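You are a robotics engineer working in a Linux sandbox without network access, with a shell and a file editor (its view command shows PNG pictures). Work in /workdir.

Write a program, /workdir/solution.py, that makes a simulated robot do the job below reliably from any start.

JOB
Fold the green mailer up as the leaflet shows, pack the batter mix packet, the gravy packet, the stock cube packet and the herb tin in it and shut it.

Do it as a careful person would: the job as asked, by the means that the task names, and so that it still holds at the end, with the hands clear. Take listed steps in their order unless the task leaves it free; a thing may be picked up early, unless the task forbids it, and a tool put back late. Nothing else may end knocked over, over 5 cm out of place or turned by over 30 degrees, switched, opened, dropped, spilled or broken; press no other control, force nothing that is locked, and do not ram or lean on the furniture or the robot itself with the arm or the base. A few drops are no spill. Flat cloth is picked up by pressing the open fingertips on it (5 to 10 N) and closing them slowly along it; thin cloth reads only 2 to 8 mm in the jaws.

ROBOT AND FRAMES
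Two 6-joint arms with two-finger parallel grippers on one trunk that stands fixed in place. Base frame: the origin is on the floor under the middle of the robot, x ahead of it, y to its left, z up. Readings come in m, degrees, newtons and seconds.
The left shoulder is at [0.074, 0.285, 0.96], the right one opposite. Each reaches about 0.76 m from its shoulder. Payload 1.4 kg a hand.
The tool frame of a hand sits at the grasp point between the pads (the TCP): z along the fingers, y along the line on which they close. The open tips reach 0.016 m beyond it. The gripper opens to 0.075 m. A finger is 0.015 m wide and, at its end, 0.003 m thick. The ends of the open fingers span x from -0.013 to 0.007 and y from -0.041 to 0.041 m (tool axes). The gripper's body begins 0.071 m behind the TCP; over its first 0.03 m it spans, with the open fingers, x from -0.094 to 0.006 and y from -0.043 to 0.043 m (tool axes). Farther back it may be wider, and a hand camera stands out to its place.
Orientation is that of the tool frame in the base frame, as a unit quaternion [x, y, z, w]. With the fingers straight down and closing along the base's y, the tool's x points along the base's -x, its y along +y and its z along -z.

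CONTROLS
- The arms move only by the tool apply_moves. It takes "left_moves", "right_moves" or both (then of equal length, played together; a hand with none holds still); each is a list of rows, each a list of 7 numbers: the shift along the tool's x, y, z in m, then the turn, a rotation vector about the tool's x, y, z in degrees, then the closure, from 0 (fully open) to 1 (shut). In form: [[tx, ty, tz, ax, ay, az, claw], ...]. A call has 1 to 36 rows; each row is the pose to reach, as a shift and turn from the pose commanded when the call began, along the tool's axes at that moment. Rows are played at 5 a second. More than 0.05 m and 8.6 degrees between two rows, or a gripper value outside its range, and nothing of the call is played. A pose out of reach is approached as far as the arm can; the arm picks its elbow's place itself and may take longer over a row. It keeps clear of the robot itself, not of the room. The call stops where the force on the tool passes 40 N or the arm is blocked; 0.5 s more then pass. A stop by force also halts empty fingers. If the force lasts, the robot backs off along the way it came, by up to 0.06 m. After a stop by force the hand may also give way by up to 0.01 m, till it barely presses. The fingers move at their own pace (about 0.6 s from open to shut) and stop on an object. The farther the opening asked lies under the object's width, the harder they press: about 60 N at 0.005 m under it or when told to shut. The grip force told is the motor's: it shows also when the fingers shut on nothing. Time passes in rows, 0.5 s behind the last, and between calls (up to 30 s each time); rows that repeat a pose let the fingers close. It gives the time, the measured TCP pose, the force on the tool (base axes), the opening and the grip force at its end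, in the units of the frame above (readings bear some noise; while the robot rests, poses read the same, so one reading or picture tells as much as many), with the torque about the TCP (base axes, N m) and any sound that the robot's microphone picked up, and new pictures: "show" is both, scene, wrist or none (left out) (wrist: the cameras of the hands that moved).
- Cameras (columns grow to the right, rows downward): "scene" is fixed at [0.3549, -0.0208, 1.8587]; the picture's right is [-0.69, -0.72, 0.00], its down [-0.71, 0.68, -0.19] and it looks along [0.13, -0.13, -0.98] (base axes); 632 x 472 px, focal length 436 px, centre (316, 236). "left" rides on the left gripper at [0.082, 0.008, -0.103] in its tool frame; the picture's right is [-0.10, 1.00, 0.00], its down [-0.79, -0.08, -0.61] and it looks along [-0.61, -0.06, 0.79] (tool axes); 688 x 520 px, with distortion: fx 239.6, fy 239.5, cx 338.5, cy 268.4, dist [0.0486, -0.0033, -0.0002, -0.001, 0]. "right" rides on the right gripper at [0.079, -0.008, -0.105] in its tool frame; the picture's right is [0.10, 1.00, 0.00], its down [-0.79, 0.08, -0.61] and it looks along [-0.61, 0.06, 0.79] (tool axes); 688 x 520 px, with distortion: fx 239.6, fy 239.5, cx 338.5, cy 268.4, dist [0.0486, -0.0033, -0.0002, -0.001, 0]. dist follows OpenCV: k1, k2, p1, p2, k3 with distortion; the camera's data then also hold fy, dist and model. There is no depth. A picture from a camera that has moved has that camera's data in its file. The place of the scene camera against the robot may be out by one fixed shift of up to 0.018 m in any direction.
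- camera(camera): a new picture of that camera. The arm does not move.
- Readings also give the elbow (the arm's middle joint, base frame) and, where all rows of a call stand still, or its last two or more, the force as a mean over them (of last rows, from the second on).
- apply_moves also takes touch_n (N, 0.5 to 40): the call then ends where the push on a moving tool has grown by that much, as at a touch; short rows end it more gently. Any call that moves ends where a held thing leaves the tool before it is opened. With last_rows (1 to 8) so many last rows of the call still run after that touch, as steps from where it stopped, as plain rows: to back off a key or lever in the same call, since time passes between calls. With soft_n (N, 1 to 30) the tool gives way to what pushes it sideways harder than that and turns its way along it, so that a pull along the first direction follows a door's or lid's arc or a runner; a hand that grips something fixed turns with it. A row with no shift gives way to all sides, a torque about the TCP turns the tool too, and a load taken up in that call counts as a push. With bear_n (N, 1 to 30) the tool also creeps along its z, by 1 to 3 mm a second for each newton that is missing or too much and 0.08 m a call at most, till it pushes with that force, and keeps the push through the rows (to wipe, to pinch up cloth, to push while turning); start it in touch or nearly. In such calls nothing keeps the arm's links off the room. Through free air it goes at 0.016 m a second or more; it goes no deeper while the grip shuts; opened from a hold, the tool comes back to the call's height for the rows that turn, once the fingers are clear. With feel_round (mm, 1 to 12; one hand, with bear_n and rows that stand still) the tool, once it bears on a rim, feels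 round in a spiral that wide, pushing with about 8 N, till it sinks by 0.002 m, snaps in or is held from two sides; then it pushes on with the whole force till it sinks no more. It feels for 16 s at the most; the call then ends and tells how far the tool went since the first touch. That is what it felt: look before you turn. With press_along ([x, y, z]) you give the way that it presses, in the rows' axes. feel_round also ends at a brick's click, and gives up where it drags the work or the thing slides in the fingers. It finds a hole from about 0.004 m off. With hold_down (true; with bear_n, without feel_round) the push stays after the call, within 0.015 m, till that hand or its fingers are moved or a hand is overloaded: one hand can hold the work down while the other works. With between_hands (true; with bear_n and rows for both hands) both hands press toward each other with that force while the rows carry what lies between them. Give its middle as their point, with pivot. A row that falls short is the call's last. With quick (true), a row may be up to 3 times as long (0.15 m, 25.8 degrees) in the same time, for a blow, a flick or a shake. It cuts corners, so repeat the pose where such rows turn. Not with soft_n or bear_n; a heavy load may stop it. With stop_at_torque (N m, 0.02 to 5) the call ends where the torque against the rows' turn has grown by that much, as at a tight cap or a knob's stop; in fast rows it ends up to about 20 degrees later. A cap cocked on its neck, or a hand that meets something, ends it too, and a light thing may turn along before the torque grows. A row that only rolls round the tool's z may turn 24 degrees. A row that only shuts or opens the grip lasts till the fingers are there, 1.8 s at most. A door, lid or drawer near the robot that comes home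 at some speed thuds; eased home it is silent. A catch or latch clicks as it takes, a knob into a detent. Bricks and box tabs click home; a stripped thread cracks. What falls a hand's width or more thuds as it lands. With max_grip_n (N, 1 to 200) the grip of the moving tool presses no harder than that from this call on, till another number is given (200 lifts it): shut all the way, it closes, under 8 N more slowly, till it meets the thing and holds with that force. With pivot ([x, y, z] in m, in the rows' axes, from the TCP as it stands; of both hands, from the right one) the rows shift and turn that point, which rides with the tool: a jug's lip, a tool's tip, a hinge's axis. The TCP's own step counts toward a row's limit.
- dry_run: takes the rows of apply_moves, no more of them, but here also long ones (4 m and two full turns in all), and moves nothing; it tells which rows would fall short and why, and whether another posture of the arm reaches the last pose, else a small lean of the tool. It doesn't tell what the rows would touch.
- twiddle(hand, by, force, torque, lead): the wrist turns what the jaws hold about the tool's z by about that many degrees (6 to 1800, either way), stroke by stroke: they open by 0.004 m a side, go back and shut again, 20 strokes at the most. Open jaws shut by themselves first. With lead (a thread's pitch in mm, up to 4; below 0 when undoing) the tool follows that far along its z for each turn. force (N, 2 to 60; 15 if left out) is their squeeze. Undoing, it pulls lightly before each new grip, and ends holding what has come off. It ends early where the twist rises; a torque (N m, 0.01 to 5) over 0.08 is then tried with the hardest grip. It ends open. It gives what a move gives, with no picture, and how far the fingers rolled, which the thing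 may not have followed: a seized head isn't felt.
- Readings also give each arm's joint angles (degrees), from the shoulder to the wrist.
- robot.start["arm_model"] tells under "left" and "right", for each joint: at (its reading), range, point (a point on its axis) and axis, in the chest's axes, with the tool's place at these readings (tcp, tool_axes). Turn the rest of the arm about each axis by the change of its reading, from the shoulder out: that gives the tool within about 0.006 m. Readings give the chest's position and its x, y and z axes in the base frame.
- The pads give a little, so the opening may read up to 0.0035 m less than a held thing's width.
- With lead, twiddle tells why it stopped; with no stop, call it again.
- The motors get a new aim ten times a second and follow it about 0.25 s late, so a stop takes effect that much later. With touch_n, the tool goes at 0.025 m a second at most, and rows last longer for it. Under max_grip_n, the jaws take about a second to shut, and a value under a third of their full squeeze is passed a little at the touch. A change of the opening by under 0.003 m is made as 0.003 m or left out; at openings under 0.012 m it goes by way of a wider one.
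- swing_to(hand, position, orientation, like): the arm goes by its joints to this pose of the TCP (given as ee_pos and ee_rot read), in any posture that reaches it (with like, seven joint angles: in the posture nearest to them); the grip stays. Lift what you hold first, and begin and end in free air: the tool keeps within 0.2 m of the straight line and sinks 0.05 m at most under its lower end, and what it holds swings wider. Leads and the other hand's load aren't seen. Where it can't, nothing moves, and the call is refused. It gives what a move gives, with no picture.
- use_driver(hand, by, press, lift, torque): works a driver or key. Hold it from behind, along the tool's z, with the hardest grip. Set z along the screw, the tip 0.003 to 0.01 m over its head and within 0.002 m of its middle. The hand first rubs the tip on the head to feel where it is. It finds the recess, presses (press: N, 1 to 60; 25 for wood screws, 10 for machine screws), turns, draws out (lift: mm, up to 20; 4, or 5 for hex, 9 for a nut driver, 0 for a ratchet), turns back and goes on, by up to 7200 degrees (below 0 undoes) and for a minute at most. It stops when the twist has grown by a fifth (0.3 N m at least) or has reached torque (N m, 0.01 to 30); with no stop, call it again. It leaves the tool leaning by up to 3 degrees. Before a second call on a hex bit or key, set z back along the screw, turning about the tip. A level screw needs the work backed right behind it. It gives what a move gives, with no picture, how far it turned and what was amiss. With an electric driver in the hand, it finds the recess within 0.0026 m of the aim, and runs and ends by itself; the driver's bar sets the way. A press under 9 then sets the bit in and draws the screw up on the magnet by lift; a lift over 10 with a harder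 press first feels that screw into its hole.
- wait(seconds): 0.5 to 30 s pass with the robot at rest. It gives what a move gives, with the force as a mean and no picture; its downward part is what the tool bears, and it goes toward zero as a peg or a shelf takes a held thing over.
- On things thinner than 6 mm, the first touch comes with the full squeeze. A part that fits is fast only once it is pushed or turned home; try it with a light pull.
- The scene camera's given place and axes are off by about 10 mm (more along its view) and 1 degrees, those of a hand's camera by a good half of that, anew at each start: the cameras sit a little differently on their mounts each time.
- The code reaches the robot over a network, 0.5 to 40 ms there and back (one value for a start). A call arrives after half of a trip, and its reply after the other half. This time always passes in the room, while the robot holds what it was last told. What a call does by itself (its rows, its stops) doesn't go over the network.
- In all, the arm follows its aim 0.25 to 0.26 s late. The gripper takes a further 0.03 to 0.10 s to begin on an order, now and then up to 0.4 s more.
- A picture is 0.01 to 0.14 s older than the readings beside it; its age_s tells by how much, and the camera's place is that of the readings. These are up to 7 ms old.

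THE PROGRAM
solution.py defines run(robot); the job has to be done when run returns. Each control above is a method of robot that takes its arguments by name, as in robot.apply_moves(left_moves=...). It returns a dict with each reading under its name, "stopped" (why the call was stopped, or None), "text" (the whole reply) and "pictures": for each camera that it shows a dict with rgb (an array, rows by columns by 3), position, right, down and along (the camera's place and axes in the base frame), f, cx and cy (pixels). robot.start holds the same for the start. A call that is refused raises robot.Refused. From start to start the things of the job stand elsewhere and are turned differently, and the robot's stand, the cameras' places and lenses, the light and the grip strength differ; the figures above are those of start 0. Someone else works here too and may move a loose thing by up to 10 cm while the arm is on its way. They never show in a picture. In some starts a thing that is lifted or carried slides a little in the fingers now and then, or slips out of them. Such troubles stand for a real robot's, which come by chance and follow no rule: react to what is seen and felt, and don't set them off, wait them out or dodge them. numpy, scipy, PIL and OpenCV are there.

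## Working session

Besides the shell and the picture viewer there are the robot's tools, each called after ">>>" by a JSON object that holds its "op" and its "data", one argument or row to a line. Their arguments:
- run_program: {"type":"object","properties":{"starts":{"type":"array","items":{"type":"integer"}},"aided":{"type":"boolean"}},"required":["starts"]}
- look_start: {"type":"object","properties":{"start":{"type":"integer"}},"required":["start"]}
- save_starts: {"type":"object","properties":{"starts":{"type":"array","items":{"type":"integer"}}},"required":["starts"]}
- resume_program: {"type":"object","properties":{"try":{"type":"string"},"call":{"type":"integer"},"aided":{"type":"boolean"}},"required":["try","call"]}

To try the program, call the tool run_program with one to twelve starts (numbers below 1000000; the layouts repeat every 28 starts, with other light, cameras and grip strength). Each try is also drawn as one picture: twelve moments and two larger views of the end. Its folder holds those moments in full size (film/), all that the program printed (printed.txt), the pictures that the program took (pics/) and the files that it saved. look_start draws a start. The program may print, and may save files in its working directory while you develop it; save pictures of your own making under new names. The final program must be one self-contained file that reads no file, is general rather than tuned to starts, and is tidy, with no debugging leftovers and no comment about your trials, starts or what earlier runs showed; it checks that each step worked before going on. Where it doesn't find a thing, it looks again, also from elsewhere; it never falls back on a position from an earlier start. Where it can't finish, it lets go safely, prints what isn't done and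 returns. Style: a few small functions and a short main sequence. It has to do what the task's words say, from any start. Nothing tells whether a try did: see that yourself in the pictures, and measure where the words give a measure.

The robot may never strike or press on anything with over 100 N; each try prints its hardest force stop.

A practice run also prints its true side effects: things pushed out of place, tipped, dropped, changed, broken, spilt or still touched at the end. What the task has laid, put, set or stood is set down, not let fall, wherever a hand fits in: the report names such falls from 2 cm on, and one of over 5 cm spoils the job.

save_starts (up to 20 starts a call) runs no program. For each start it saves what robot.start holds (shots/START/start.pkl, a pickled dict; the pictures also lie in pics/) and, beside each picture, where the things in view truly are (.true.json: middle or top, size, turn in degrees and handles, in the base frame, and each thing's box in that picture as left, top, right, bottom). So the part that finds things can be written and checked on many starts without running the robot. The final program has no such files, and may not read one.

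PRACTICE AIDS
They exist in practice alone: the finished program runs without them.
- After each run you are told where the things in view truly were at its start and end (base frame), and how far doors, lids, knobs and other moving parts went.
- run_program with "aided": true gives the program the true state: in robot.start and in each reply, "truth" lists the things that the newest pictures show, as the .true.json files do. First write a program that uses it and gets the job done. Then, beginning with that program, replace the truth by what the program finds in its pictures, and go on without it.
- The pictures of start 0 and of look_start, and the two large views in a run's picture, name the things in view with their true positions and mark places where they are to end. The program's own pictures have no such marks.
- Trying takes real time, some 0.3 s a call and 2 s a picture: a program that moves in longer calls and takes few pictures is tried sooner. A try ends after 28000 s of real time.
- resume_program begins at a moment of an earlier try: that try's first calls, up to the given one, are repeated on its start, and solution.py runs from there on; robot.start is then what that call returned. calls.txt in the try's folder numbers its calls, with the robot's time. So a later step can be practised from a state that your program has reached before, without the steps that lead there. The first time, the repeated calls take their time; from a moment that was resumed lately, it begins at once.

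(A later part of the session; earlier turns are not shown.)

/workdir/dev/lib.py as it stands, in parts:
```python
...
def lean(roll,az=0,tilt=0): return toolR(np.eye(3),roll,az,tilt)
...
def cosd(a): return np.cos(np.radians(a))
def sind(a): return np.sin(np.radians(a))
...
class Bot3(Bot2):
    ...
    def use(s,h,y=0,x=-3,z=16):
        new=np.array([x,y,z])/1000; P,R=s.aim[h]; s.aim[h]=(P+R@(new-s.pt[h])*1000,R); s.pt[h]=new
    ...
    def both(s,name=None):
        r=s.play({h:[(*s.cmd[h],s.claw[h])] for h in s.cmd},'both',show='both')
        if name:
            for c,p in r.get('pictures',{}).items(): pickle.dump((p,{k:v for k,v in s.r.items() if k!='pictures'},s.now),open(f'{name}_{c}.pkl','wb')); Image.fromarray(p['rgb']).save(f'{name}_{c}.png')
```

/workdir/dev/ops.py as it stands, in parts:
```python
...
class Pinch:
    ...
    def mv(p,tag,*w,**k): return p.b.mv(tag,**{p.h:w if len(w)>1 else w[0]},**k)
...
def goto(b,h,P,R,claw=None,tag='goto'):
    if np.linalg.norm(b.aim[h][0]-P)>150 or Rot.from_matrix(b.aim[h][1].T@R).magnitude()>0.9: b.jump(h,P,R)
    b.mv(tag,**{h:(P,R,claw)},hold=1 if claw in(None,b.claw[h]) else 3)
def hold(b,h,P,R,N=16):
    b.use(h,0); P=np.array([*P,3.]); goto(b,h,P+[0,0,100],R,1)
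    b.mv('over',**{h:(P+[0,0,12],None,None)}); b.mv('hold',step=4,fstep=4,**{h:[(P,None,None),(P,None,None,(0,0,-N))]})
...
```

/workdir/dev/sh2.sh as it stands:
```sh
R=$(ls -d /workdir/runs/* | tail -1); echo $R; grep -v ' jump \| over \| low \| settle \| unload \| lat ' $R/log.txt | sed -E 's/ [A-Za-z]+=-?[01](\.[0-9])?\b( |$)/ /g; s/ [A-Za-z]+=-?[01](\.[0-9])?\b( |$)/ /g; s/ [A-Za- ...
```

```bash
cd /workdir; cat runs/036_start21/log.txt | cut -c1-200 | head -70; cat dev/boxm.py
```

```text
#45  | l(-180 -2.8 112.9) e(0 -1 0) r(0 0 0) F(0 0 -1) g75 | M(0 -0 2 y0 t0) LO=0.7 LT=1.3 LI=62.9  
#46 jump | r(558 -59.3 218.0) e(-2 1 -2) r(1 0 -3) F(-1 -3 -2) g75 | M(0 -0 2 y0 t0) LO=0.7 LT=1.3 LI=62.9  
#47 jump | l(180 -6.3 96.3) e(9 -6 4) r(-1 -2 -4) F(-2 -2 0) g75 | M(0 -0 2 y0 t0) RW=0.3 RFe=0.2 RBe=0.3 RO=0.3  
#48 over | l(173 -4.0 23.0) e(2 -4 -1) r(-1 0 -1) F(1 0 0) g75 | M(0 -0 2 y0 t0) RW=0.3 RFe=0.2 RBe=0.3 RO=0.3  
#49 low | l(174 -2.7 11.8) e(3 -3 0) r(0 0 -1) F(1 0 1) g75 | M(0 -0 2 y0 t0) RW=0.3 RFe=0.2 RBe=0.3 RO=0.3  
#50 settle | l(173 -3.2 10.0) e(2 -3 -2) r(0 0 -1) F(1 -1 4) g75 | M(0 -0 2 y0 t0) RW=0.3 RFe=0.2 RBe=0.3 RO=0.3  
#51 settle | l(173 -3.3 10.1) e(2 -3 -2) r(0 0 0) F(-1 -2 2) g75 | M(0 -0 2 y0 t0) RW=0.3 RFe=0.2 RBe=0.3 RO=0.3  
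#52 down | l(173 -3.9 9.7) e(2 -4 7) r(0 0 0) F(0 -2 5) g75 | M(0 -0 2 y0 t0) RW=0.3 RFe=0.2 RBe=0.3 RO=0.3  
#53 press | l(190 -5.1 6.5) e(2 -5 4) r(-1 -1 0) F(-5 -3 21) g75 | M(0 -0 2 y0 t0) RW=0.3 RFe=0.2 RBe=0.3  
#54 close | l(191 -4.6 6.4) e(2 -5 4) r(-1 -1 0) F(-1 -2 20) g63 | M(5 -1 2 y0 t0) RW=0.3 RFe=0.2 RBe=0.3  
#55 lat | l(178 -3.8 7.3) e(7 -4 5) r(-1 -2 0) F(5 -1 18) g61 | M(5 -1 2 y0 t0) RW=0.3 RFe=0.2 RBe=0.3 RT=-0.3 RI=1.4  
#56 rot25.0 | l(174 -5.9 7.8) e(3 -6 6) r(-1 0 0) F(4 -1 17) g61 | M(5 -1 2 y0 t0) RW=0.3 RFe=0.2 RBe=0.3 RT=2.8 RI=25.6  
#57 rot50 | l(175 -8.3 6.3) e(4 -8 4) r(-2 -2 -1) F(1 -2 19) g58 | M(5 -1 2 y0 t0) RW=0.3 RFe=0.2 RBe=0.3 RT=0.3 RI=54.5  
#58 open | l(179 -8.2 10.9) e(8 -8 9) r(-1 -3 -1) F(2 -2 19) g73 | M(5 -1 2 y0 t0) RW=0.3 RFe=0.2 RBe=0.3 RT=-0.6 RI=21.8  
#59 unload | l(184 -5.3 16.0) e(13 -5 14) r(-1 -5 -2) F(-1 -2 7) g74 | M(5 -1 2 y0 t0) RW=0.3 RFe=0.2 RBe=0.3 RT=-0.6 RI=21.8  
#60 up | l(188 5.1 33.3) e(7 5 1) r(1 -2 -1) F(0 0 0) g75 | M(4 -0 1 y0 t0) RW=0.3 RFe=0.2 RBe=0.3 RT=-0.6 RI=21.8  
#61 up | l(180 -1.3 80.6) e(-1 -1 -1) r(0 0 0) F(-2 -1 1) g75 | M(4 -0 1 y0 t0) RW=0.3 RFe=0.2 RBe=0.3 RT=-0.6 RI=21.8  
#62 jump | l(-102 206.0 97.8) e(-16 -2 6) r(0 1 5) F(-1 -2 0) g75 | M(0 0 1 y0 t0) RW=0.3 LO=0.5 LT=1.3 LI=62.7  
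#63 over | l(-89 204.5 21.1) e(-3 -3 -3) r(-1 0 1) F(-1 0 0) g75 | M(0 0 1 y0 t0) RW=0.3 RBe=0.3 LO=0.5 LT=1.3 LI=62.7  
#64 low | l(-89 206.4 11.7) e(-3 -2 0) r(0 0 1) F(0 1 0) g75 | M(0 0 1 y0 t0) RW=0.3 RBe=0.3 LO=0.5 LT=1.3 LI=62.7  
#65 settle | l(-87 204.8 8.2) e(-1 -3 -4) r(-1 0 0) F(-1 -2 1) g75 | M(0 0 1 y0 t0) RW=0.3 RBe=0.3 LO=0.5 LT=1.3 LI=62.7  
#66 settle | l(-87 207.3 11.2) e(-1 -1 -1) r(0 0 0) F(1 -1 -1) g75 | M(0 0 1 y0 t0) RW=0.3 RBe=0.3 LO=0.5 LT=1.3 LI=62.7  
#67 down | l(-87 210.3 6.3) e(-1 2 3) r(1 0 0) F(-1 -1 1) g75 | M(0 0 1 y0 t0) RW=0.3 RBe=0.3 LO=0.5 LT=1.3 LI=62.7  
#68 press | l(-106 207.5 2.7) e(-2 -1 1) r(0 1 0) F(1 -2 18) g75 | M(0 0 2 y0 t0) RW=0.3 RBe=0.3 LO=0.5 LT=1.3 LI=62.7  
#69 close | l(-105 208.0 2.7) e(-1 0 1) r(0 1 0) F(-1 -2 18) g60 | M(-2 2 2 y1 t0) RW=0.3 RBe=0.3 LO=0.5 LT=1.3 LI=62.6  
#70 lat | l(-93 207.9 2.6) e(-7 0 1) r(0 1 0) F(-5 -2 18) g60 | M(-2 2 2 y1 t0) RW=0.3 RBe=0.3 LO=0.5 LT=1.3 LI=62.6  
#71 rot25.0 | l(-91 209.4 3.2) e(-5 1 1) r(0 1 -1) F(-4 -3 17) g57 | M(-2 2 2 y1 t0) LW=30.6 RW=0.3 RBe=0.3 LO=0.5 LT=1.3 LI=62.6  
#72 rot50 | l(-91 213.1 0.4) e(-5 5 -2) r(0 0 -1) F(-6 0 16) g51 | M(-2 1 2 y1 t0) LW=53.1 RW=0.3 RBe=0.3 LO=0.4 LT=1.3 LI=62.6  
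#73 open | l(-97 213.2 7.9) e(-11 5 6) r(1 3 0) F(-5 -1 16) g73 | M(-2 1 2 y1 t0) LW=22.5 RW=0.3 RBe=0.3 LO=0.4 LT=1.3 LI=62.6  
#74 unload | l(-99 214.5 11.8) e(-13 6 10) r(2 3 1) F(-1 2 5) g75 | M(-2 1 2 y1 t0) LW=22.5 RW=0.3 RBe=0.3 LO=0.4 LT=1.3 LI=62.6  
#75 up | l(-101 207.6 32.6) e(-5 0 1) r(0 1 1) F(1 4 0) g75 | M(1 -3 2 y1 t0) LW=22.5 RW=0.3 RBe=0.3 LO=0.4 LT=1.3 LI=62.6  
#76 up | l(-100 207.4 76.8) e(-4 -1 -5) r(0 0 0) F(1 2 -1) g75 | M(1 -3 2 y1 t0) LW=22.5 RW=0.3 LO=0.4 LT=1.3 LI=62.6  
#77 jump | l(-47 -65.2 90.2) e(-7 -4 -2) r(-2 1 3) F(0 0 0) g75 | M(0 0 2 y1 t0) RFe=0.2 LO=0.4 LT=1.3 RT=-0.6 LI=62.6  
#78 over | l(-45 -66.2 19.3) e(-5 -5 -5) r(-1 1 1) F(0 1 1) g75 | M(0 0 2 y1 t0) RFe=0.2 LO=0.4 LT=1.3 RT=-0.6 LI=62.6  
#79 low | l(-43 -63.0 10.8) e(-3 -2 -1) r(0 1 1) F(0 0 1) g75 | M(0 0 2 y1 t0) RFe=0.2 LO=0.4 LT=1.3 RT=-0.6 LI=62.6  
#80 settle | l(-42 -63.1 10.5) e(-2 -2 -1) r(0 0 0) F(0 -1 0) g75 | M(0 0 2 y1 t0) RFe=0.2 LO=0.4 LT=1.3 RT=-0.6 LI=62.6  
#81 settle | l(-39 -61.6 11.4) e(1 -1 -1) r(0 0 0) F(-1 -1 -1) g75 | M(0 0 2 y1 t0) RFe=0.2 LO=0.4 LT=1.3 RT=-0.6 LI=62.6  
#82 down | l(-39 -59.6 6.6) e(1 1 4) r(0 0 0) F(-1 -2 11) g75 | M(0 0 2 y1 t0) RFe=0.2 LO=0.4 LT=1.3 RT=-0.6 LI=62.6  
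#83 press | l(-41 -78.8 4.3) e(-1 0 2) r(0 0 0) F(0 -4 28) g75 | M(0 0 2 y1 t0) RFe=0.2 LO=0.4 LT=1.3 RT=-0.6 LI=62.6  
#84 close | l(-41 -78.4 3.4) e(-1 0 1) r(0 0 0) F(-1 -4 27) g72 | M(0 0 2 y1 t0) RFe=0.2 LO=0.4 LT=1.3 RT=-0.6 LI=62.6  
#85 lat | l(-40 -60.0 6.1) e(0 1 4) r(1 0 1) F(-1 -7 27) g72 | M(0 0 2 y1 t0) RFe=0.2 LO=0.4 LT=1.3 RT=-0.6 LI=62.6  
#86 rot21.0 | l(-39 -57.2 7.8) e(1 4 6) r(1 0 0) F(2 -7 27) g71 | M(0 0 1 y1 t0) F=27.3 RFe=0.2 LO=0.4 LT=1.3 RT=-0.6 LI=62.6  
#87 rot42 | l(-38 -56.8 6.6) e(2 4 5) r(0 0 0) F(1 -3 20) g61 | M(-0 4 2 y0 t0) F=44.7 RFe=0.2 LO=0.3 LT=1.2 RT=-0.6 LI=62.6  
#88 open | l(-38 -60.7 9.8) e(2 0 8) r(-1 0 1) F(0 -3 22) g73 | M(-0 4 2 y0 t0) F=19.2 RFe=0.2 LO=0.3 LT=1.2 RT=-0.6 LI=62.6  
#89 unload | l(-39 -65.4 13.1) e(1 -4 11) r(-2 0 1) F(1 -1 6) g75 | M(-0 4 2 y0 t0) F=19.2 RFe=0.2 LO=0.3 LT=1.2 RT=-0.6 LI=62.6  
#90 up | l(-41 -76.3 33.2) e(-1 -5 1) r(-1 0 0) F(0 1 0) g75 | M(-1 -0 2 y0 t0) F=19.2 RFe=0.2 LO=0.2 LT=1.2 RT=-0.6 LI=62.5  
#91 up | l(-40 -70.9 84.0) e(0 0 2) r(0 0 0) F(0 2 1) g75 | M(-1 -0 2 y0 t0) F=19.2 RFe=0.2 LO=0.2 LT=1.2 RT=-0.6 LI=62.5  
import numpy as np, cv2
from kin import *
def mirror(P): return [(-x,y) for x,y in P[::-1]]
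def sym(P): return P+mirror(P)
EAR=[(105,69),(162,69),(166,73),(166,113.5),(141,126),(105,128.5)]
WING=[(96.5,133),(112,139),(125,149),(140,167),(152.3,188),(152.3,234),(96.5,254)]
# name: parent, hinge point, direction from hinge into the panel, outline
PAN={'base':(None,None,None,sym([(108,-66.5),(108,66.5)])),
 'F':('base',(0,-66.5),(0,-1),sym([(0,-120.5),(7.4,-123.6),(10.5,-131),(105,-131),(105,-66.5)])),
 'B':('base',(0,66.5),(0,1),sym([(105,66.5),(105,131)])),
 'Lid':('B',(0,131),(0,1),sym([(96.5,131),(96.5,260.7)])),
 'Tuck':('Lid',(0,260.7),(0,1),sym([(92,260.7),(92,299),(89,309),(82,316),(72,319)]))}
for s,n in((1,'R'),(-1,'L')):
    m=lambda P:[(s*x,y) for x,y in (P if s>0 else P[::-1])]
    PAN[n+'Fe']=('F',(s*105,0),(s,0),m([(x,-y) for x,y in EAR[::-1]]))
    PAN[n+'Be']=('B',(s*105,0),(s,0),m(EAR))
    PAN[n+'W']=('Lid',(s*96.5,0),(s,0),m(WING))
    PAN[n+'O']=('base',(s*108,0),(s,0),m([(108,-67.3),(173.3,-67.3),(173.3,67.3),(108,67.3)]))
    PAN[n+'T']=(n+'O',(s*173.3,0),(s,0),m([(173.3,-63),(180,-63),(180,63),(173.3,63)]))
    PAN[n+'I']=(n+'T',(s*180,0),(s,0),m([(180,-63),(243,-60),(243,60),(180,63)]))
def place(ang):
    "panel -> (R,t): flat coordinates (z=0 at mid-plane) to mailer frame"
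    T={}
    for n,(par,h,d,_) in PAN.items():
        if par is None: T[n]=(np.eye(3),np.array([0,0,1.5])); continue
        R0,t0=T[par]; h=np.array([*h,0.]); Rh=rv(np.cross([*d,0],[0,0,1])*ang.get(n,0)); T[n]=(R0@Rh,t0+R0@(h-Rh@h))
    return T
def poly_dist(P,xy):
    P=np.array(P,float); A=P; Bq=np.roll(P,-1,0); d=Bq-A; w=xy[:,None]-A[None]
    t=np.clip((w*d).sum(-1)/((d*d).sum(-1)+1e-9),0,1); e=np.linalg.norm(w-t[...,None]*d,axis=-1).min(1)
    ins=(((A[:,1]>xy[:,None,1])!=(Bq[:,1]>xy[:,None,1]))&(xy[:,None,0]<A[:,0]+d[:,0]*w[...,1]/(d[:,1]+1e-12))).sum(1)%2==1
    return np.where(ins,0,e)
def card_dist(pts,rad,ang):
    out={}
    for n,(R,t) in place(ang).items():
        L=(pts-t)@R; out[n]=np.hypot(poly_dist(PAN[n][3],L[:,:2]),L[:,2])-1.5-rad
    return out
def cloud(g):
    "gripper spheres in the tool frame (mm): points, radii, part (0 finger, 1 rest)"
    P=[]
    for z in np.arange(16,-72,-4.):
        x0=np.interp(z,[-71,-54,-16,16],[-70,-58,-30,-8]); x1=np.interp(z,[-54,-16,16],[6,5,2]); th=np.interp(z,[-54,-16,16],[21,6,1.5])
        for x in np.linspace(x0,x1,int((x1-x0)/6)+2):
            for s in(1,-1): P+=[(x,s*g/2,z,0,0),(x,s*(g/2+th),z,0,0)]
    for z in(-71,-81,-91,-101):
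        for x in np.linspace(-94,6,18):
            for y in np.linspace(-43,43,15):
                if z==-71 or abs(y)==43 or x in(-94,6): P.append((x,y,z,0,1))
    for z in np.arange(-110,-200,-15): P.append((-44,0,z,36,1))
    P+=[(82,0,-110,25,1),(55,0,-105,15,1),(30,0,-100,15,1),(-44,0,-205,48,1)]
    P=np.array(P,float); return P[:,:3],P[:,3],P[:,4]
CL={}
def clearance(tip,R,ang,g=0,pt=(-3,0,16),skip=12):
    "smallest distances (finger beyond skip mm from the tip, rest) with the panel's name"
    if g not in CL: CL[g]=cloud(g)
    P,r,part=CL[g]; W=np.array(tip)+(P-pt)@R.T; D=card_dist(W,r,ang); D['table']=W[:,2]-r; res=[]
    for m in((part==0)&(P[:,2]<16-skip),part==1):
        k=min(D,key=lambda n:D[n][m].min()); res.append((k,int(round(D[k][m].min()))))
    return res
```

View /workdir/view/r57.png

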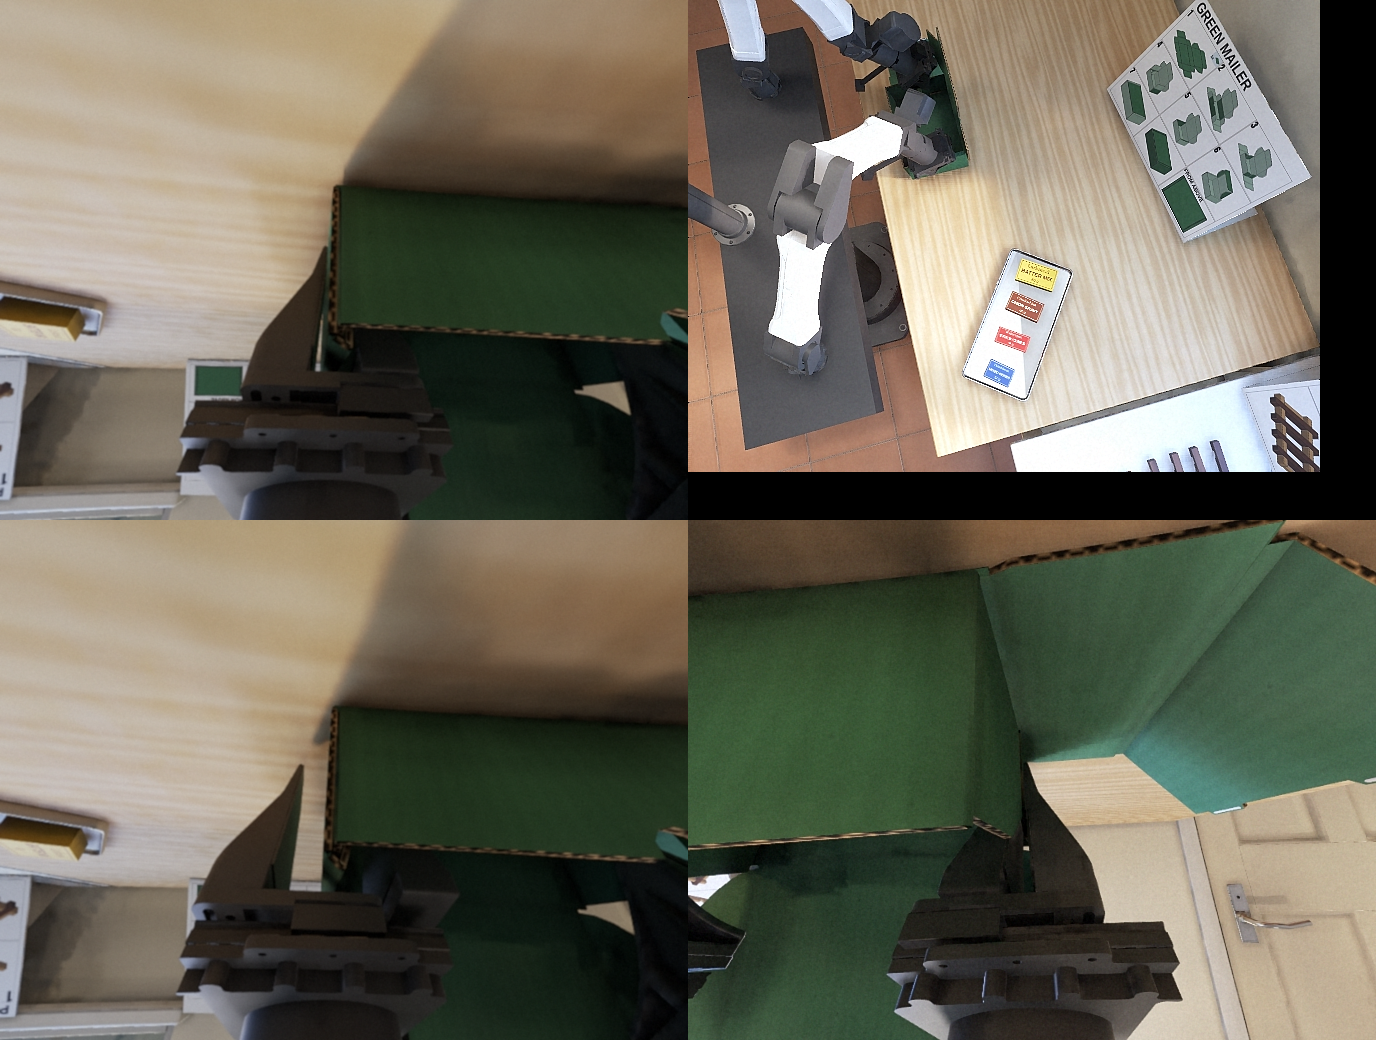

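```bash
cd /workdir; tail -3 runs/035_start21/log.txt | cut -c1-200; cat > solution.py <<'E'
import sys,time; sys.path.insert(0,'/workdir/dev')
from ops import *
@guard
def run(robot):
    b=Bot3(robot,'/workdir/runs/035_start21/st/44.pkl'); h='right'
    b.use(h,0); R=lean(90,180,12); goto(b,h,(262,10,90),R,1)
    hold(b,'left',(150,-20),lean(90,0,35),N=16)
    b.mv('over',**{h:((258,10,12),None,None)}); b.mv('down',step=4,track=2,**{h:[((258,10,0),None,None),(None,None,None,(0,0,-2))]})
    b.mv('in',step=3,verbose=True,track=3,cap=1,**{h:[((246,10,0),None,None,(0,0,-1)),(None,None,None,(-5,0,-1))]})
    for a in range(4,80,5):
        P=np.array([173.3+72.7*cosd(a),10,72.7*sind(a)]); f=np.interp(a,[30,70],[5,2])
        b.mv(f'a{a}',step=4,hold=0,fstep=3,**{h:(P,None,None,-f*np.array([cosd(a),0,sind(a)])+2*np.array([-sind(a),0,cosd(a)]))})
    b.mv('away',step=10,fstep=5,**{h:[(b.aim[h][0]+[50,0,0],None,None,(0,0,0))]}); b.both('s1')
E
python3 dev/mock.py 21 /workdir/runs/035_start21/st/r44.pkl; grep -A1 '!\|EXC' /tmp/mock/log.txt
```

```text
#42 open | l(-235 -98.5 10.1) e(1 1 -3) r(0 0 0) F(0 2 -2) g37 | M(-60 -64 2 y10 t0) LO=1.2 LT=1.6 LI=68.8  
#43 up | l(-236 -98.6 112.4) e(0 1 -1) r(0 0 0) F(1 0 -1) g37 | M(-59 -64 2 y11 t0) LO=0.7 LT=1.3 LI=62.9  
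#44 pic scene s | LO=0.7 LT=1.3 LI=62.9
mock done 30 calls 31 s
```

```bash
cd /workdir; sed -i "s#st/44.pkl'); h='right'#st/44.pkl'); h='right'; reframe(b)#" solution.py; python3 dev/mock.py 21 /workdir/runs/035_start21/st/r44.pkl; grep -A1 '!\|EXC' /tmp/mock/log.txt; head -5 /tmp/mock/log.txt | cut -c1-150
```

```text
mock done 31 calls 30 s
#45 jump | r(262 10.0 90.0) e(0 0 0) r(0 0 0) F(-1 2 0) g75 | M(0 0 2 y-0 t0) LO=0.7 LT=1.3 LI=62.9  
#46 goto | r(262 10.0 90.0) e(0 0 0) r(0 0 0) F(-1 2 0) g0 | M(0 0 2 y-0 t0) LO=0.7 LT=1.3 LI=62.9  
#47 jump | l(150 -20.0 103.1) e(0 0 0) r(0 0 0) F(1 0 -1) g75 | M(0 0 2 y-0 t0) LO=0.7 LT=1.3 LI=62.9  
#48 goto | l(150 -20.0 103.1) e(0 0 0) r(0 0 0) F(1 0 -1) g0 | M(0 0 2 y-0 t0) LO=0.7 LT=1.3 LI=62.9  
#49 over | l(147 -25.6 5.2) e(-3 -6 -10) r(-1 1 0) F(1 0 -1) g0 | M(0 0 2 y-0 t0) LO=0.7 LT=1.3 LI=62.9  
```

>>> {"op": "resume_program", "data": {
  "try": "035_start21",
  "call": 44,
  "aided": true
}}

```text
start 21: the program ran to its end; ended at 112 s after 31 calls; force stops 0; side effects: kit box right side is still touched; picture: runs/058_start21/film.png
truly, at the start (base frame, m): green mailer middle [0.414, 0.092, 0.741], turned -101.0 degrees; batter mix packet middle [0.533, -0.244, 0.755], turned -33.0 degrees; green mailer inside top [0.418, 0.091, 0.743], turned -101.0 degrees; gravy packet middle [0.489, -0.304, 0.754], turned -38.0 degrees; stock cube packet middle [0.445, -0.363, 0.753], turned -34.0 degrees; herb tin middle [0.401, -0.423, 0.754], turned -39.0 degrees; green mailer right front ear middle [0.291, -0.021, 0.741], turned to -0.0 degrees (shut 90.0, open 0.0); green mailer front wall middle [0.317, 0.112, 0.741], turned to 0.0 degrees (shut 90.0, open 0.0); green mailer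 right outer wall middle [0.386, -0.046, 0.741], turned to 0.0 degrees (shut 90.0, open 0.0); green mailer right wall top middle [0.378, -0.081, 0.741], turned to 0.0 degrees (shut 90.0, open 0.0); green mailer right inner wall middle [0.371, -0.116, 0.741], turned to 0.0 degrees (shut 90.0, open 0.0); green mailer right back ear middle [0.483, -0.06, 0.741], turned to 0.0 degrees (shut 90.0, open 0.0); small steel tray middle [0.469, -0.331, 0.746], turned -36.0 degrees; green mailer left front ear middle [0.345, 0.243, 0.741], turned to -0.0 degrees (shut 90.0, open 0.0); green mailer back wall middle [0.511, 0.072, 0.741], turned to -0.0 degrees (shut 90.0, open 0.0); green mailer left outer wall middle [0.442, 0.23, 0.741], turned to 0.0 degrees (shut 90.0, open 0.0)
truly, at the end (base frame, m): green mailer middle [0.359, 0.163, 0.742], turned -90.0 degrees; batter mix packet middle [0.533, -0.244, 0.755], turned -33.0 degrees; gravy packet middle [0.489, -0.304, 0.754], turned -38.0 degrees; stock cube packet middle [0.445, -0.363, 0.753], turned -34.0 degrees; herb tin middle [0.401, -0.423, 0.754], turned -39.0 degrees; green mailer right outer wall middle [0.358, 0.022, 0.741], turned to -0.0 degrees (shut 90.0, open 0.0); green mailer right wall top middle [0.358, -0.014, 0.741], turned to 0.3 degrees (shut 90.0, open 0.0); green mailer right inner wall middle [0.358, -0.05, 0.742], turned to -0.3 degrees (shut 90.0, open 0.0); green mailer right front ear middle [0.261, 0.028, 0.742], turned to 0.2 degrees (shut 90.0, open 0.0); green mailer right back ear middle [0.456, 0.027, 0.742], turned to 0.3 degrees (shut 90.0, open 0.0); green mailer front wall middle [0.261, 0.163, 0.742], turned to 0.1 degrees (shut 90.0, open 0.0); green mailer back wall middle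 [0.459, 0.162, 0.742], turned to -0.0 degrees (shut 90.0, open 0.0); green mailer right lid wing middle [0.556, 0.04, 0.742], turned to 0.3 degrees (shut 90.0, open 0.0); green mailer lid middle [0.556, 0.161, 0.741], turned to 0.0 degrees (shut 90.0, open 0.0); green mailer left outer wall middle [0.36, 0.304, 0.742], turned to 0.7 degrees (shut 90.0, open 0.0); small steel tray middle [0.469, -0.331, 0.746], turned -36.0 degrees
truly, parts that move: green mailer right front ear turns from 90 (shut) to 0 (open) degrees: -0 at the start, -0 to 0.2 on the way, 0.2 at the end; green mailer front wall turns from 90 (shut) to 0 (open) degrees: 0 at the start, 0 to 0.1 on the way, 0.1 at the end; green mailer right outer wall turns from 90 (shut) to 0 (open) degrees: 0 at the start, 0 to 0.3 on the way, -0 at the end; green mailer right wall top turns from 90 (shut) to 0 (open) degrees: 0 at the start, 0 to 7.8 on the way, 0.3 at the end; green mailer right inner wall turns from 90 (shut) to 0 (open) degrees: 0 at the start, -0.3 to 7.2 on the way, -0.3 at the end; green mailer right back ear turns from 90 (shut) to 0 (open) degrees: 0 at the start, 0 to 0.3 on the way, 0.3 at the end; green mailer left front ear turns from 90 (shut) to 0 (open) degrees: -0 at the start, -0 to -0 on the way, 0 at the end; green mailer back wall turns from 90 (shut) to 0 (open) degrees: -0 at the start, -0 to 0.1 on the way, -0 at the end
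```

```bash
cd /workdir; bash dev/sh2.sh 40 | sed 's/LO=[^ ]* //; s/LT=[^ ]* //; s/LI=[^ ]* //; s/R[WFB]e\?=0.[0-9] //g'
```

```text
/workdir/runs/058_start21
#46 goto | r(269 4.2 88.2) e(7 -6 -2) F(0 0 0) g0 | M(0 0 2 y-0 t0)  
#48 goto | l(152 -17.7 109.9) e(2 2 7) F(1 -1 0) g0 | M(0 0 2 y-0 t0)  
#50 hold | l(149 -21.4 5.5) e(-1 -1 3) F(-4 -1 24) g0 | M(-0 -1 2 y-0 t0)  
#54 down | r(261 6.7 -0.7) e(3 -3 -1) F(2 -1 4) g0 | M(-0 -1 2 y-0 t0)  
#55 in | r(259 6.5 -0.2) e(10 -4 0) F(4 -3 5) g0 | M(-0 -1 2 y-0 t0)  
#56 in | r(243 10.5 0.1) e(-3 1 0) F(3 -2 3) g0 | M(-0 -1 2 y-0 t0)  
#57 in | r(242 10.6 0.4) e(-4 1 0) F(6 -2 1) g0 | M(-0 -1 2 y-0 t0)  
#58 a4 | r(241 11.0 4.3) e(-4 1 -1) F(5 1 -2) g0 | M(-0 -1 2 y-0 t0)  
#59 a9 | r(241 11.2 9.8) e(-4 1 -2) F(4 -1 -1) g0 | M(-0 -1 2 y-0 t0) RT=3.6 RI=3.3  
#60 a14 | r(240 11.3 15.3) e(-3 1 -2) F(4 0 -1) g0 | M(-0 -1 2 y-0 t0) RT=6 RI=5.6  
#61 a19 | r(239 11.1 19.4) e(-3 1 -4) F(4 1 -2) g0 | M(-0 -1 2 y-0 t0) RT=7.8 RI=7.2  
#62 a24 | r(224 10.3 30.3) e(-16 0 1) F(-1 0 -2) g0 | M(-0 -1 2 y-0 t0)  
#63 a29 | r(217 10.7 36.4) e(-20 1 1) F(1 -1 -2) g0 | M(-0 -1 2 y-0 t0)  
#64 a34 | r(212 13.8 41.7) e(-22 4 1) F(0 1 -1) g0 | M(-0 -1 2 y-0 t0)  
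#65 a39 | r(210 11.3 45.2) e(-20 1 -1) F(1 0 -1) g0 | M(-0 -1 2 y-0 t0)  
#66 a44 | r(207 10.0 48.9) e(-19 0 -2) F(0 0 -1) g0 | M(-0 -1 2 y-0 t0)  
#67 a49 | r(204 10.4 54.2) e(-17 0 -1) F(0 0 0) g0 | M(-0 -1 2 y-0 t0)  
#68 a54 | r(201 10.8 57.3) e(-15 1 -1) F(1 0 -1) g0 | M(-0 -1 2 y-0 t0)  
#69 a59 | r(196 12.1 61.9) e(-15 2 0) F(1 -1 0) g0 | M(-0 -1 2 y-0 t0)  
#70 a64 | r(192 11.4 65.3) e(-13 1 0) F(1 -1 0) g0 | M(-0 -1 2 y-0 t0)  
#71 a69 | r(188 9.9 66.1) e(-12 0 -2) F(2 -2 0) g0 | M(-0 -1 2 y-0 t0)  
#72 a74 | r(184 9.7 67.2) e(-9 0 -3) F(1 -2 -1) g0 | M(-0 -1 2 y-0 t0)  
#73 a79 | r(179 9.5 67.6) e(-9 -1 -4) F(2 -2 0) g0 | M(-0 -1 2 y-0 t0)  
#74 away | r(234 6.4 69.3) e(-3 -4 -2) F(-2 2 -1) g0 | M(-0 -1 2 y-0 t0)  
#75 both | l(150 -21.3 5.5) e(0 -1 3) F(-4 -1 22) g0 | r(234 6.4 69.3) e(-3 -4 -2) F(-2 1 1) g0 | M(-0 -1 2 y-0 t0)  
```

```bash
cd /workdir; grep -l -i "drag\|slide\|push" runs/*/log.txt runs/*/printed.txt 2>/dev/null; for f in $(grep -l -i "drag" runs/*/log.txt); do echo $f; grep -i drag $f | cut -c1-220 | head -8; done; ls runs/035_start21
```

```text
runs/032_start21/log.txt
runs/035_start21/log.txt
runs/053_start21/log.txt
runs/032_start21/log.txt
#120 drag | l(-113 -26.0 5.4) e(17 4 2) r(1 -4 0) F(1 1 4) g0 | M(-17 -1 1 y-2 t0) LT=5.9 LI=34.9  
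#126 drag | l(-164 -80.6 6.4) e(8 22 3) r(4 -2 0) F(2 4 6) g0 | r(19 -12.4 5.2) e(23 -3 2) r(1 -2 -1) F(2 3 7) g0 | M(-57 -27 1 y3 t0) LT=6.2 LI=35.5  
runs/035_start21/log.txt
#41 drag | l(-234 -98.2 10.4) e(1 1 -3) r(0 0 0) F(0 1 -2) g2 | M(-60 -64 2 y10 t0) LO=3.2 LT=4.2 LI=82  
calls.txt
film
film.png
log.txt
pics
printed.txt
s.pkl
s.png
solution.py
st
```

```bash
cd /workdir; cat runs/032_start21/solution.py; grep -A14 "#114" runs/032_start21/log.txt | cut -c1-200; cat runs/035_start21/solution.py; cat runs/036_start21/solution.py; for r in 046 050 051; do cat runs/${r}_start21/solution.py; done
```

```text
import sys; sys.path.insert(0,'/workdir/dev')
from lib import *
def run(robot):
    b=Bot3(robot,'/workdir/runs/031_start21/st/105.pkl'); h='left'
    def arc(a,r=45): return (-180-r*cosd(a),0,3+r*sind(a))
    b.mv(left=[((-215,0,90),None,None),((-150,0,90),lean(90,180,15),None),(arc(125),None,None)])
    def test(top):
        b.mv(f'fold{top}',step=8,left=[(arc(a),None,None) for a in range(120,top-1,-10)],hold=2)
        b.mv('back',step=8,left=[(arc(a),None,None) for a in range(top,121,10)],hold=2)
    test(70); test(50); test(30); test(10)
    b.mv(left=((-100,0,100),lean(90),None))
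    b.mv('rel',right=((60,0,60),None,None,(0,0,0)))
    b.mv(left=((-80,-30,20),None,None)); b.mv(step=5,left=((-80,-30,3),None,None)); b.mv('press',left=(None,None,None,(0,0,-5)))
    b.mv('drag',step=5,left=((-130,-30,3),None,None),hold=2)
    b.mv('press',right=((60,0,3),None,None,(0,0,-5)),step=8)
    for a in (5,10,15,20):
        T=lambda P:rz(a)@np.array(P)
        b.mv('turn',step=5,left=(T((-130,-30,3)),rz(a)@lean(90),None),right=(T((60,0,3)),rz(a)@lean(100,210,35),None),hold=2)
    b.mv('drag',step=5,left=(b.aim['left'][0]+[-60,-30,0],None,None),right=(b.aim['right'][0]+[-60,-30,0],None,None),hold=2)
    b.mv('up',step=15,left=(b.aim['left'][0]+[0,0,60],None,None,(0,0,0)),right=(b.aim['right'][0]+[0,0,60],None,None,(0,0,0)),hold=2)
#114 back | l(-160 -3.2 40.3) e(-2 -3 -2) r(-1 0 0) F(-1 -3 0) g0 | M(0 0 1 y0 t0) LT=5.8 LI=34.5  
#115  | l(-101 -5.2 96.9) e(-1 -5 -3) r(0 0 0) F(0 1 -2) g0 | M(0 0 1 y0 t0) LT=5.8 LI=34.5  
#116 rel | r(64 -1.0 52.4) e(4 -1 -8) r(0 -1 0) F(1 0 -1) g0 | M(5 -0 2 y0 t0) LT=5.8 LI=34.7  
#117  | l(-79 -31.8 16.7) e(1 -2 -3) r(-1 0 0) F(-1 0 0) g0 | M(5 -0 2 y0 t0) LT=5.8 LI=34.7  
#118  | l(-79 -31.6 5.8) e(1 -2 3) r(0 0 0) F(0 0 3) g0 | M(5 -0 1 y0 t0) LT=5.8 LI=34.7  
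#119 press | l(-79 -31.5 5.6) e(1 -2 3) r(0 0 0) F(-1 0 10) g0 | M(5 -0 1 y0 t0) LT=5.9 LI=34.7  
#120 drag | l(-113 -26.0 5.4) e(17 4 2) r(1 -4 0) F(1 1 4) g0 | M(-17 -1 1 y-2 t0) LT=5.9 LI=34.9  
#121 press | r(68 -5.0 2.1) e(8 -5 -1) r(-1 -1 0) F(3 -1 9) g0 | M(-17 -1 1 y-2 t0) LT=6 LI=34.9  
#122 turn | l(-114 -26.7 5.9) e(13 14 3) r(3 -3 0) F(2 3 5) g0 | r(69 -4.9 2.5) e(9 -10 0) r(-3 -2 -1) F(1 -3 7) g0 | M(-17 -1 1 y-2 t0) LT=6 LI=34.9  
#123 turn | l(-115 -28.1 6.2) e(8 24 3) r(5 -2 0) F(0 4 5) g0 | r(69 -4.5 2.4) e(10 -15 -1) r(-5 -2 -1) F(3 -5 7) g0 | M(-17 -1 1 y-2 t0) LT=6 LI=34.9  
#124 turn | l(-114 -32.7 6.6) e(4 30 4) r(6 -1 0) F(0 5 4) g0 | r(68 -1.4 2.9) e(10 -17 0) r(-5 -2 0) F(4 -4 5) g0 | M(-18 -2 1 y-1 t0) LT=6 LI=35  
#125 turn | l(-113 -40.5 6.6) e(-1 32 4) r(6 0 0) F(-1 4 5) g0 | r(63 11.8 3.1) e(7 -9 0) r(-2 -2 0) F(2 -2 8) g0 | M(-20 -1 1 y0 t0) LT=6 LI=35  
   IK! right [48. 16.  3.] 0.0013 [30. 89. 16. 79. 55. 11.]
   IK! right [44. 14.  3.] 0.0017 [31. 89. 16. 79. 55. 11.]
   IK! right [39. 12.  3.] 0.0022 [31. 89. 16. 78. 55. 12.]
import sys; sys.path.insert(0,'/workdir/dev')
from ops import *
def run(robot):
    b=Bot3(robot); b.M=rz(-101.3); h='left'
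    b.jump('right',(330,-60,200),lean(100))
    pinch(b,h,(-171,0),180,90,55)
    pinch(b,h,(-171,0),180,90,45)
    p=Pinch(b,h,(-171,0),180,90); p.start(14,9); p.squeeze()
    b.mv('unload',left=(None,None,None,(0,0,0)),fstep=5)
    b.mv('loose',left=(b.aim[h][0]+[0,0,10],None,0.85),hold=2)
    b.mv('grip',left=(None,None,1),hold=4,max_grip_n=25)
    o=b.M.T@(np.array([.36,.17,.74])-b.o)*1000; P,R=b.aim[h]
    b.mv('drag',left=(o+rz(11.3)@P,rz(11.3)@R,None),step=8,turn=3,hold=2)
    b.mv('open',left=(None,None,.5),hold=2)
    b.mv('up',left=(b.aim[h][0]+[0,0,100],None,None))
    b.pic('scene','s')
import sys; sys.path.insert(0,'/workdir/dev')
from ops import *
def run(robot):
    b=Bot3(robot,'/workdir/runs/035_start21/st/44.pkl'); h='left'
    reframe(b,(.3605,.163),-90.3)
    b.mv(left=(None,None,0),hold=2); b.jump('right',(560,-60,220),lean(90))
    pinch(b,h,(171,0),0,90,50,xl=15)
    pinch(b,h,(-86,208),180,90,50,xl=-20)
    pinch(b,h,(-40,-61),-90,0,42,N=17,grip=11,xl=12)
    hold(b,'right',(80,-35),lean(195,120,38))
    b.use(h,0); R=lean(100,25,55)
    goto(b,h,(-175,195,100),R,1); b.mv(left=((-175,195,12),None,None)); b.mv(step=4,left=((-170,197,5),None,None)); b.settle(h,n=2)
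    b.mv('under',step=6,left=((-132,208,5),None,None))
    def arc(a): return ((np.interp(a,[5,30],[-132,-112]),66.5+140*cosd(a),3+140*sind(a)),lean(np.interp(a,[30,120],[100,80]),np.interp(a,[30,120],[25,0]),np.interp(a,[90,150],[55,40])),None)
    for a0,a1 in((5,20),(25,45),(50,80),(85,105),(110,118)):
        b.mv(f'arc{a1}',step=10,left=[arc(a) for a in np.linspace(a0,a1,(a1-a0)//5+1)])
    b.pic('scene','s')
    release(b,'right',(110,0,40))
    for a0,a1 in((120,135),(140,150)):
        b.mv(f'arc{a1}',step=10,left=[arc(a) for a in np.linspace(a0,a1,(a1-a0)//5+1)])
    b.mv('back',step=15,left=[arc(a) for a in range(145,60,-10)])
    b.mv('out',left=(b.aim[h][0]+[-70,-10,30],None,None))
    b.pic('scene','s2')
import sys,time; sys.path.insert(0,'/workdir/dev')
from ops import *
@guard
def run(robot):
    b=Bot3(robot,'/workdir/runs/040_start21/st/118.pkl'); h='left'
    p=Pinch(b,h,(-40,-61),-90,0,12); p.N,p.grip=16,11
    b.wait(4); p.leave(22); b.o=b.frame()[0]; b.both()
    front_wall(b); b.mv(left=((-60,-20,160),None,0)); b.both('s1')
    back_wall(b); reframe(b); b.both('s2')
import sys,time; sys.path.insert(0,'/workdir/dev')
from ops import *
@guard
def run(robot):
    b=Bot3(robot,'/workdir/runs/046_start21/st/191.pkl'); b.A0=dict(F=81,B=75)
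    b.mv(left=((-170,-10,170),lean(140,12,35),1),right=((200,-40,150),lean(160,170,35),1)); b.both()
    grip_front(b,'right',X=85,tilt=33); carry(b,'right',(.38,.164)); b.both('s1'); reframe(b)
    ear(b,'LFe',152); ear(b,'LBe',152); b.mv(left=((-170,-10,170),lean(140,12,35),1)); b.both('s2')
    let_go(b,'right'); b.mv(right=((200,-40,150),lean(160,170,35),1)); reframe(b)
    grip_front(b,'left',X=65,tilt=25); b.both(); reframe(b); ear(b,'RFe',152); ear(b,'RBe',152); b.mv(right=((220,-20,150),lean(90,180,35),1)); b.both('s3')
import sys,time; sys.path.insert(0,'/workdir/dev')
from ops import *
@guard
def run(robot):
    b=Bot3(robot,'/workdir/runs/050_start21/st/258.pkl'); b.A0=dict(F=84,B=59,LBe=88)
    let_go(b,'left'); b.mv(left=((-170,-10,170),lean(140,12,35),1))
    grip_front(b,'right',X=75,tilt=30); b.both(); reframe(b)
    back_ear(b,-1); b.both('s1'); reframe(b)
    hold_back(b); b.both('s2'); let_go(b,'right'); b.mv(right=((220,-20,150),lean(90,180,35),1)); b.both('s3')
```

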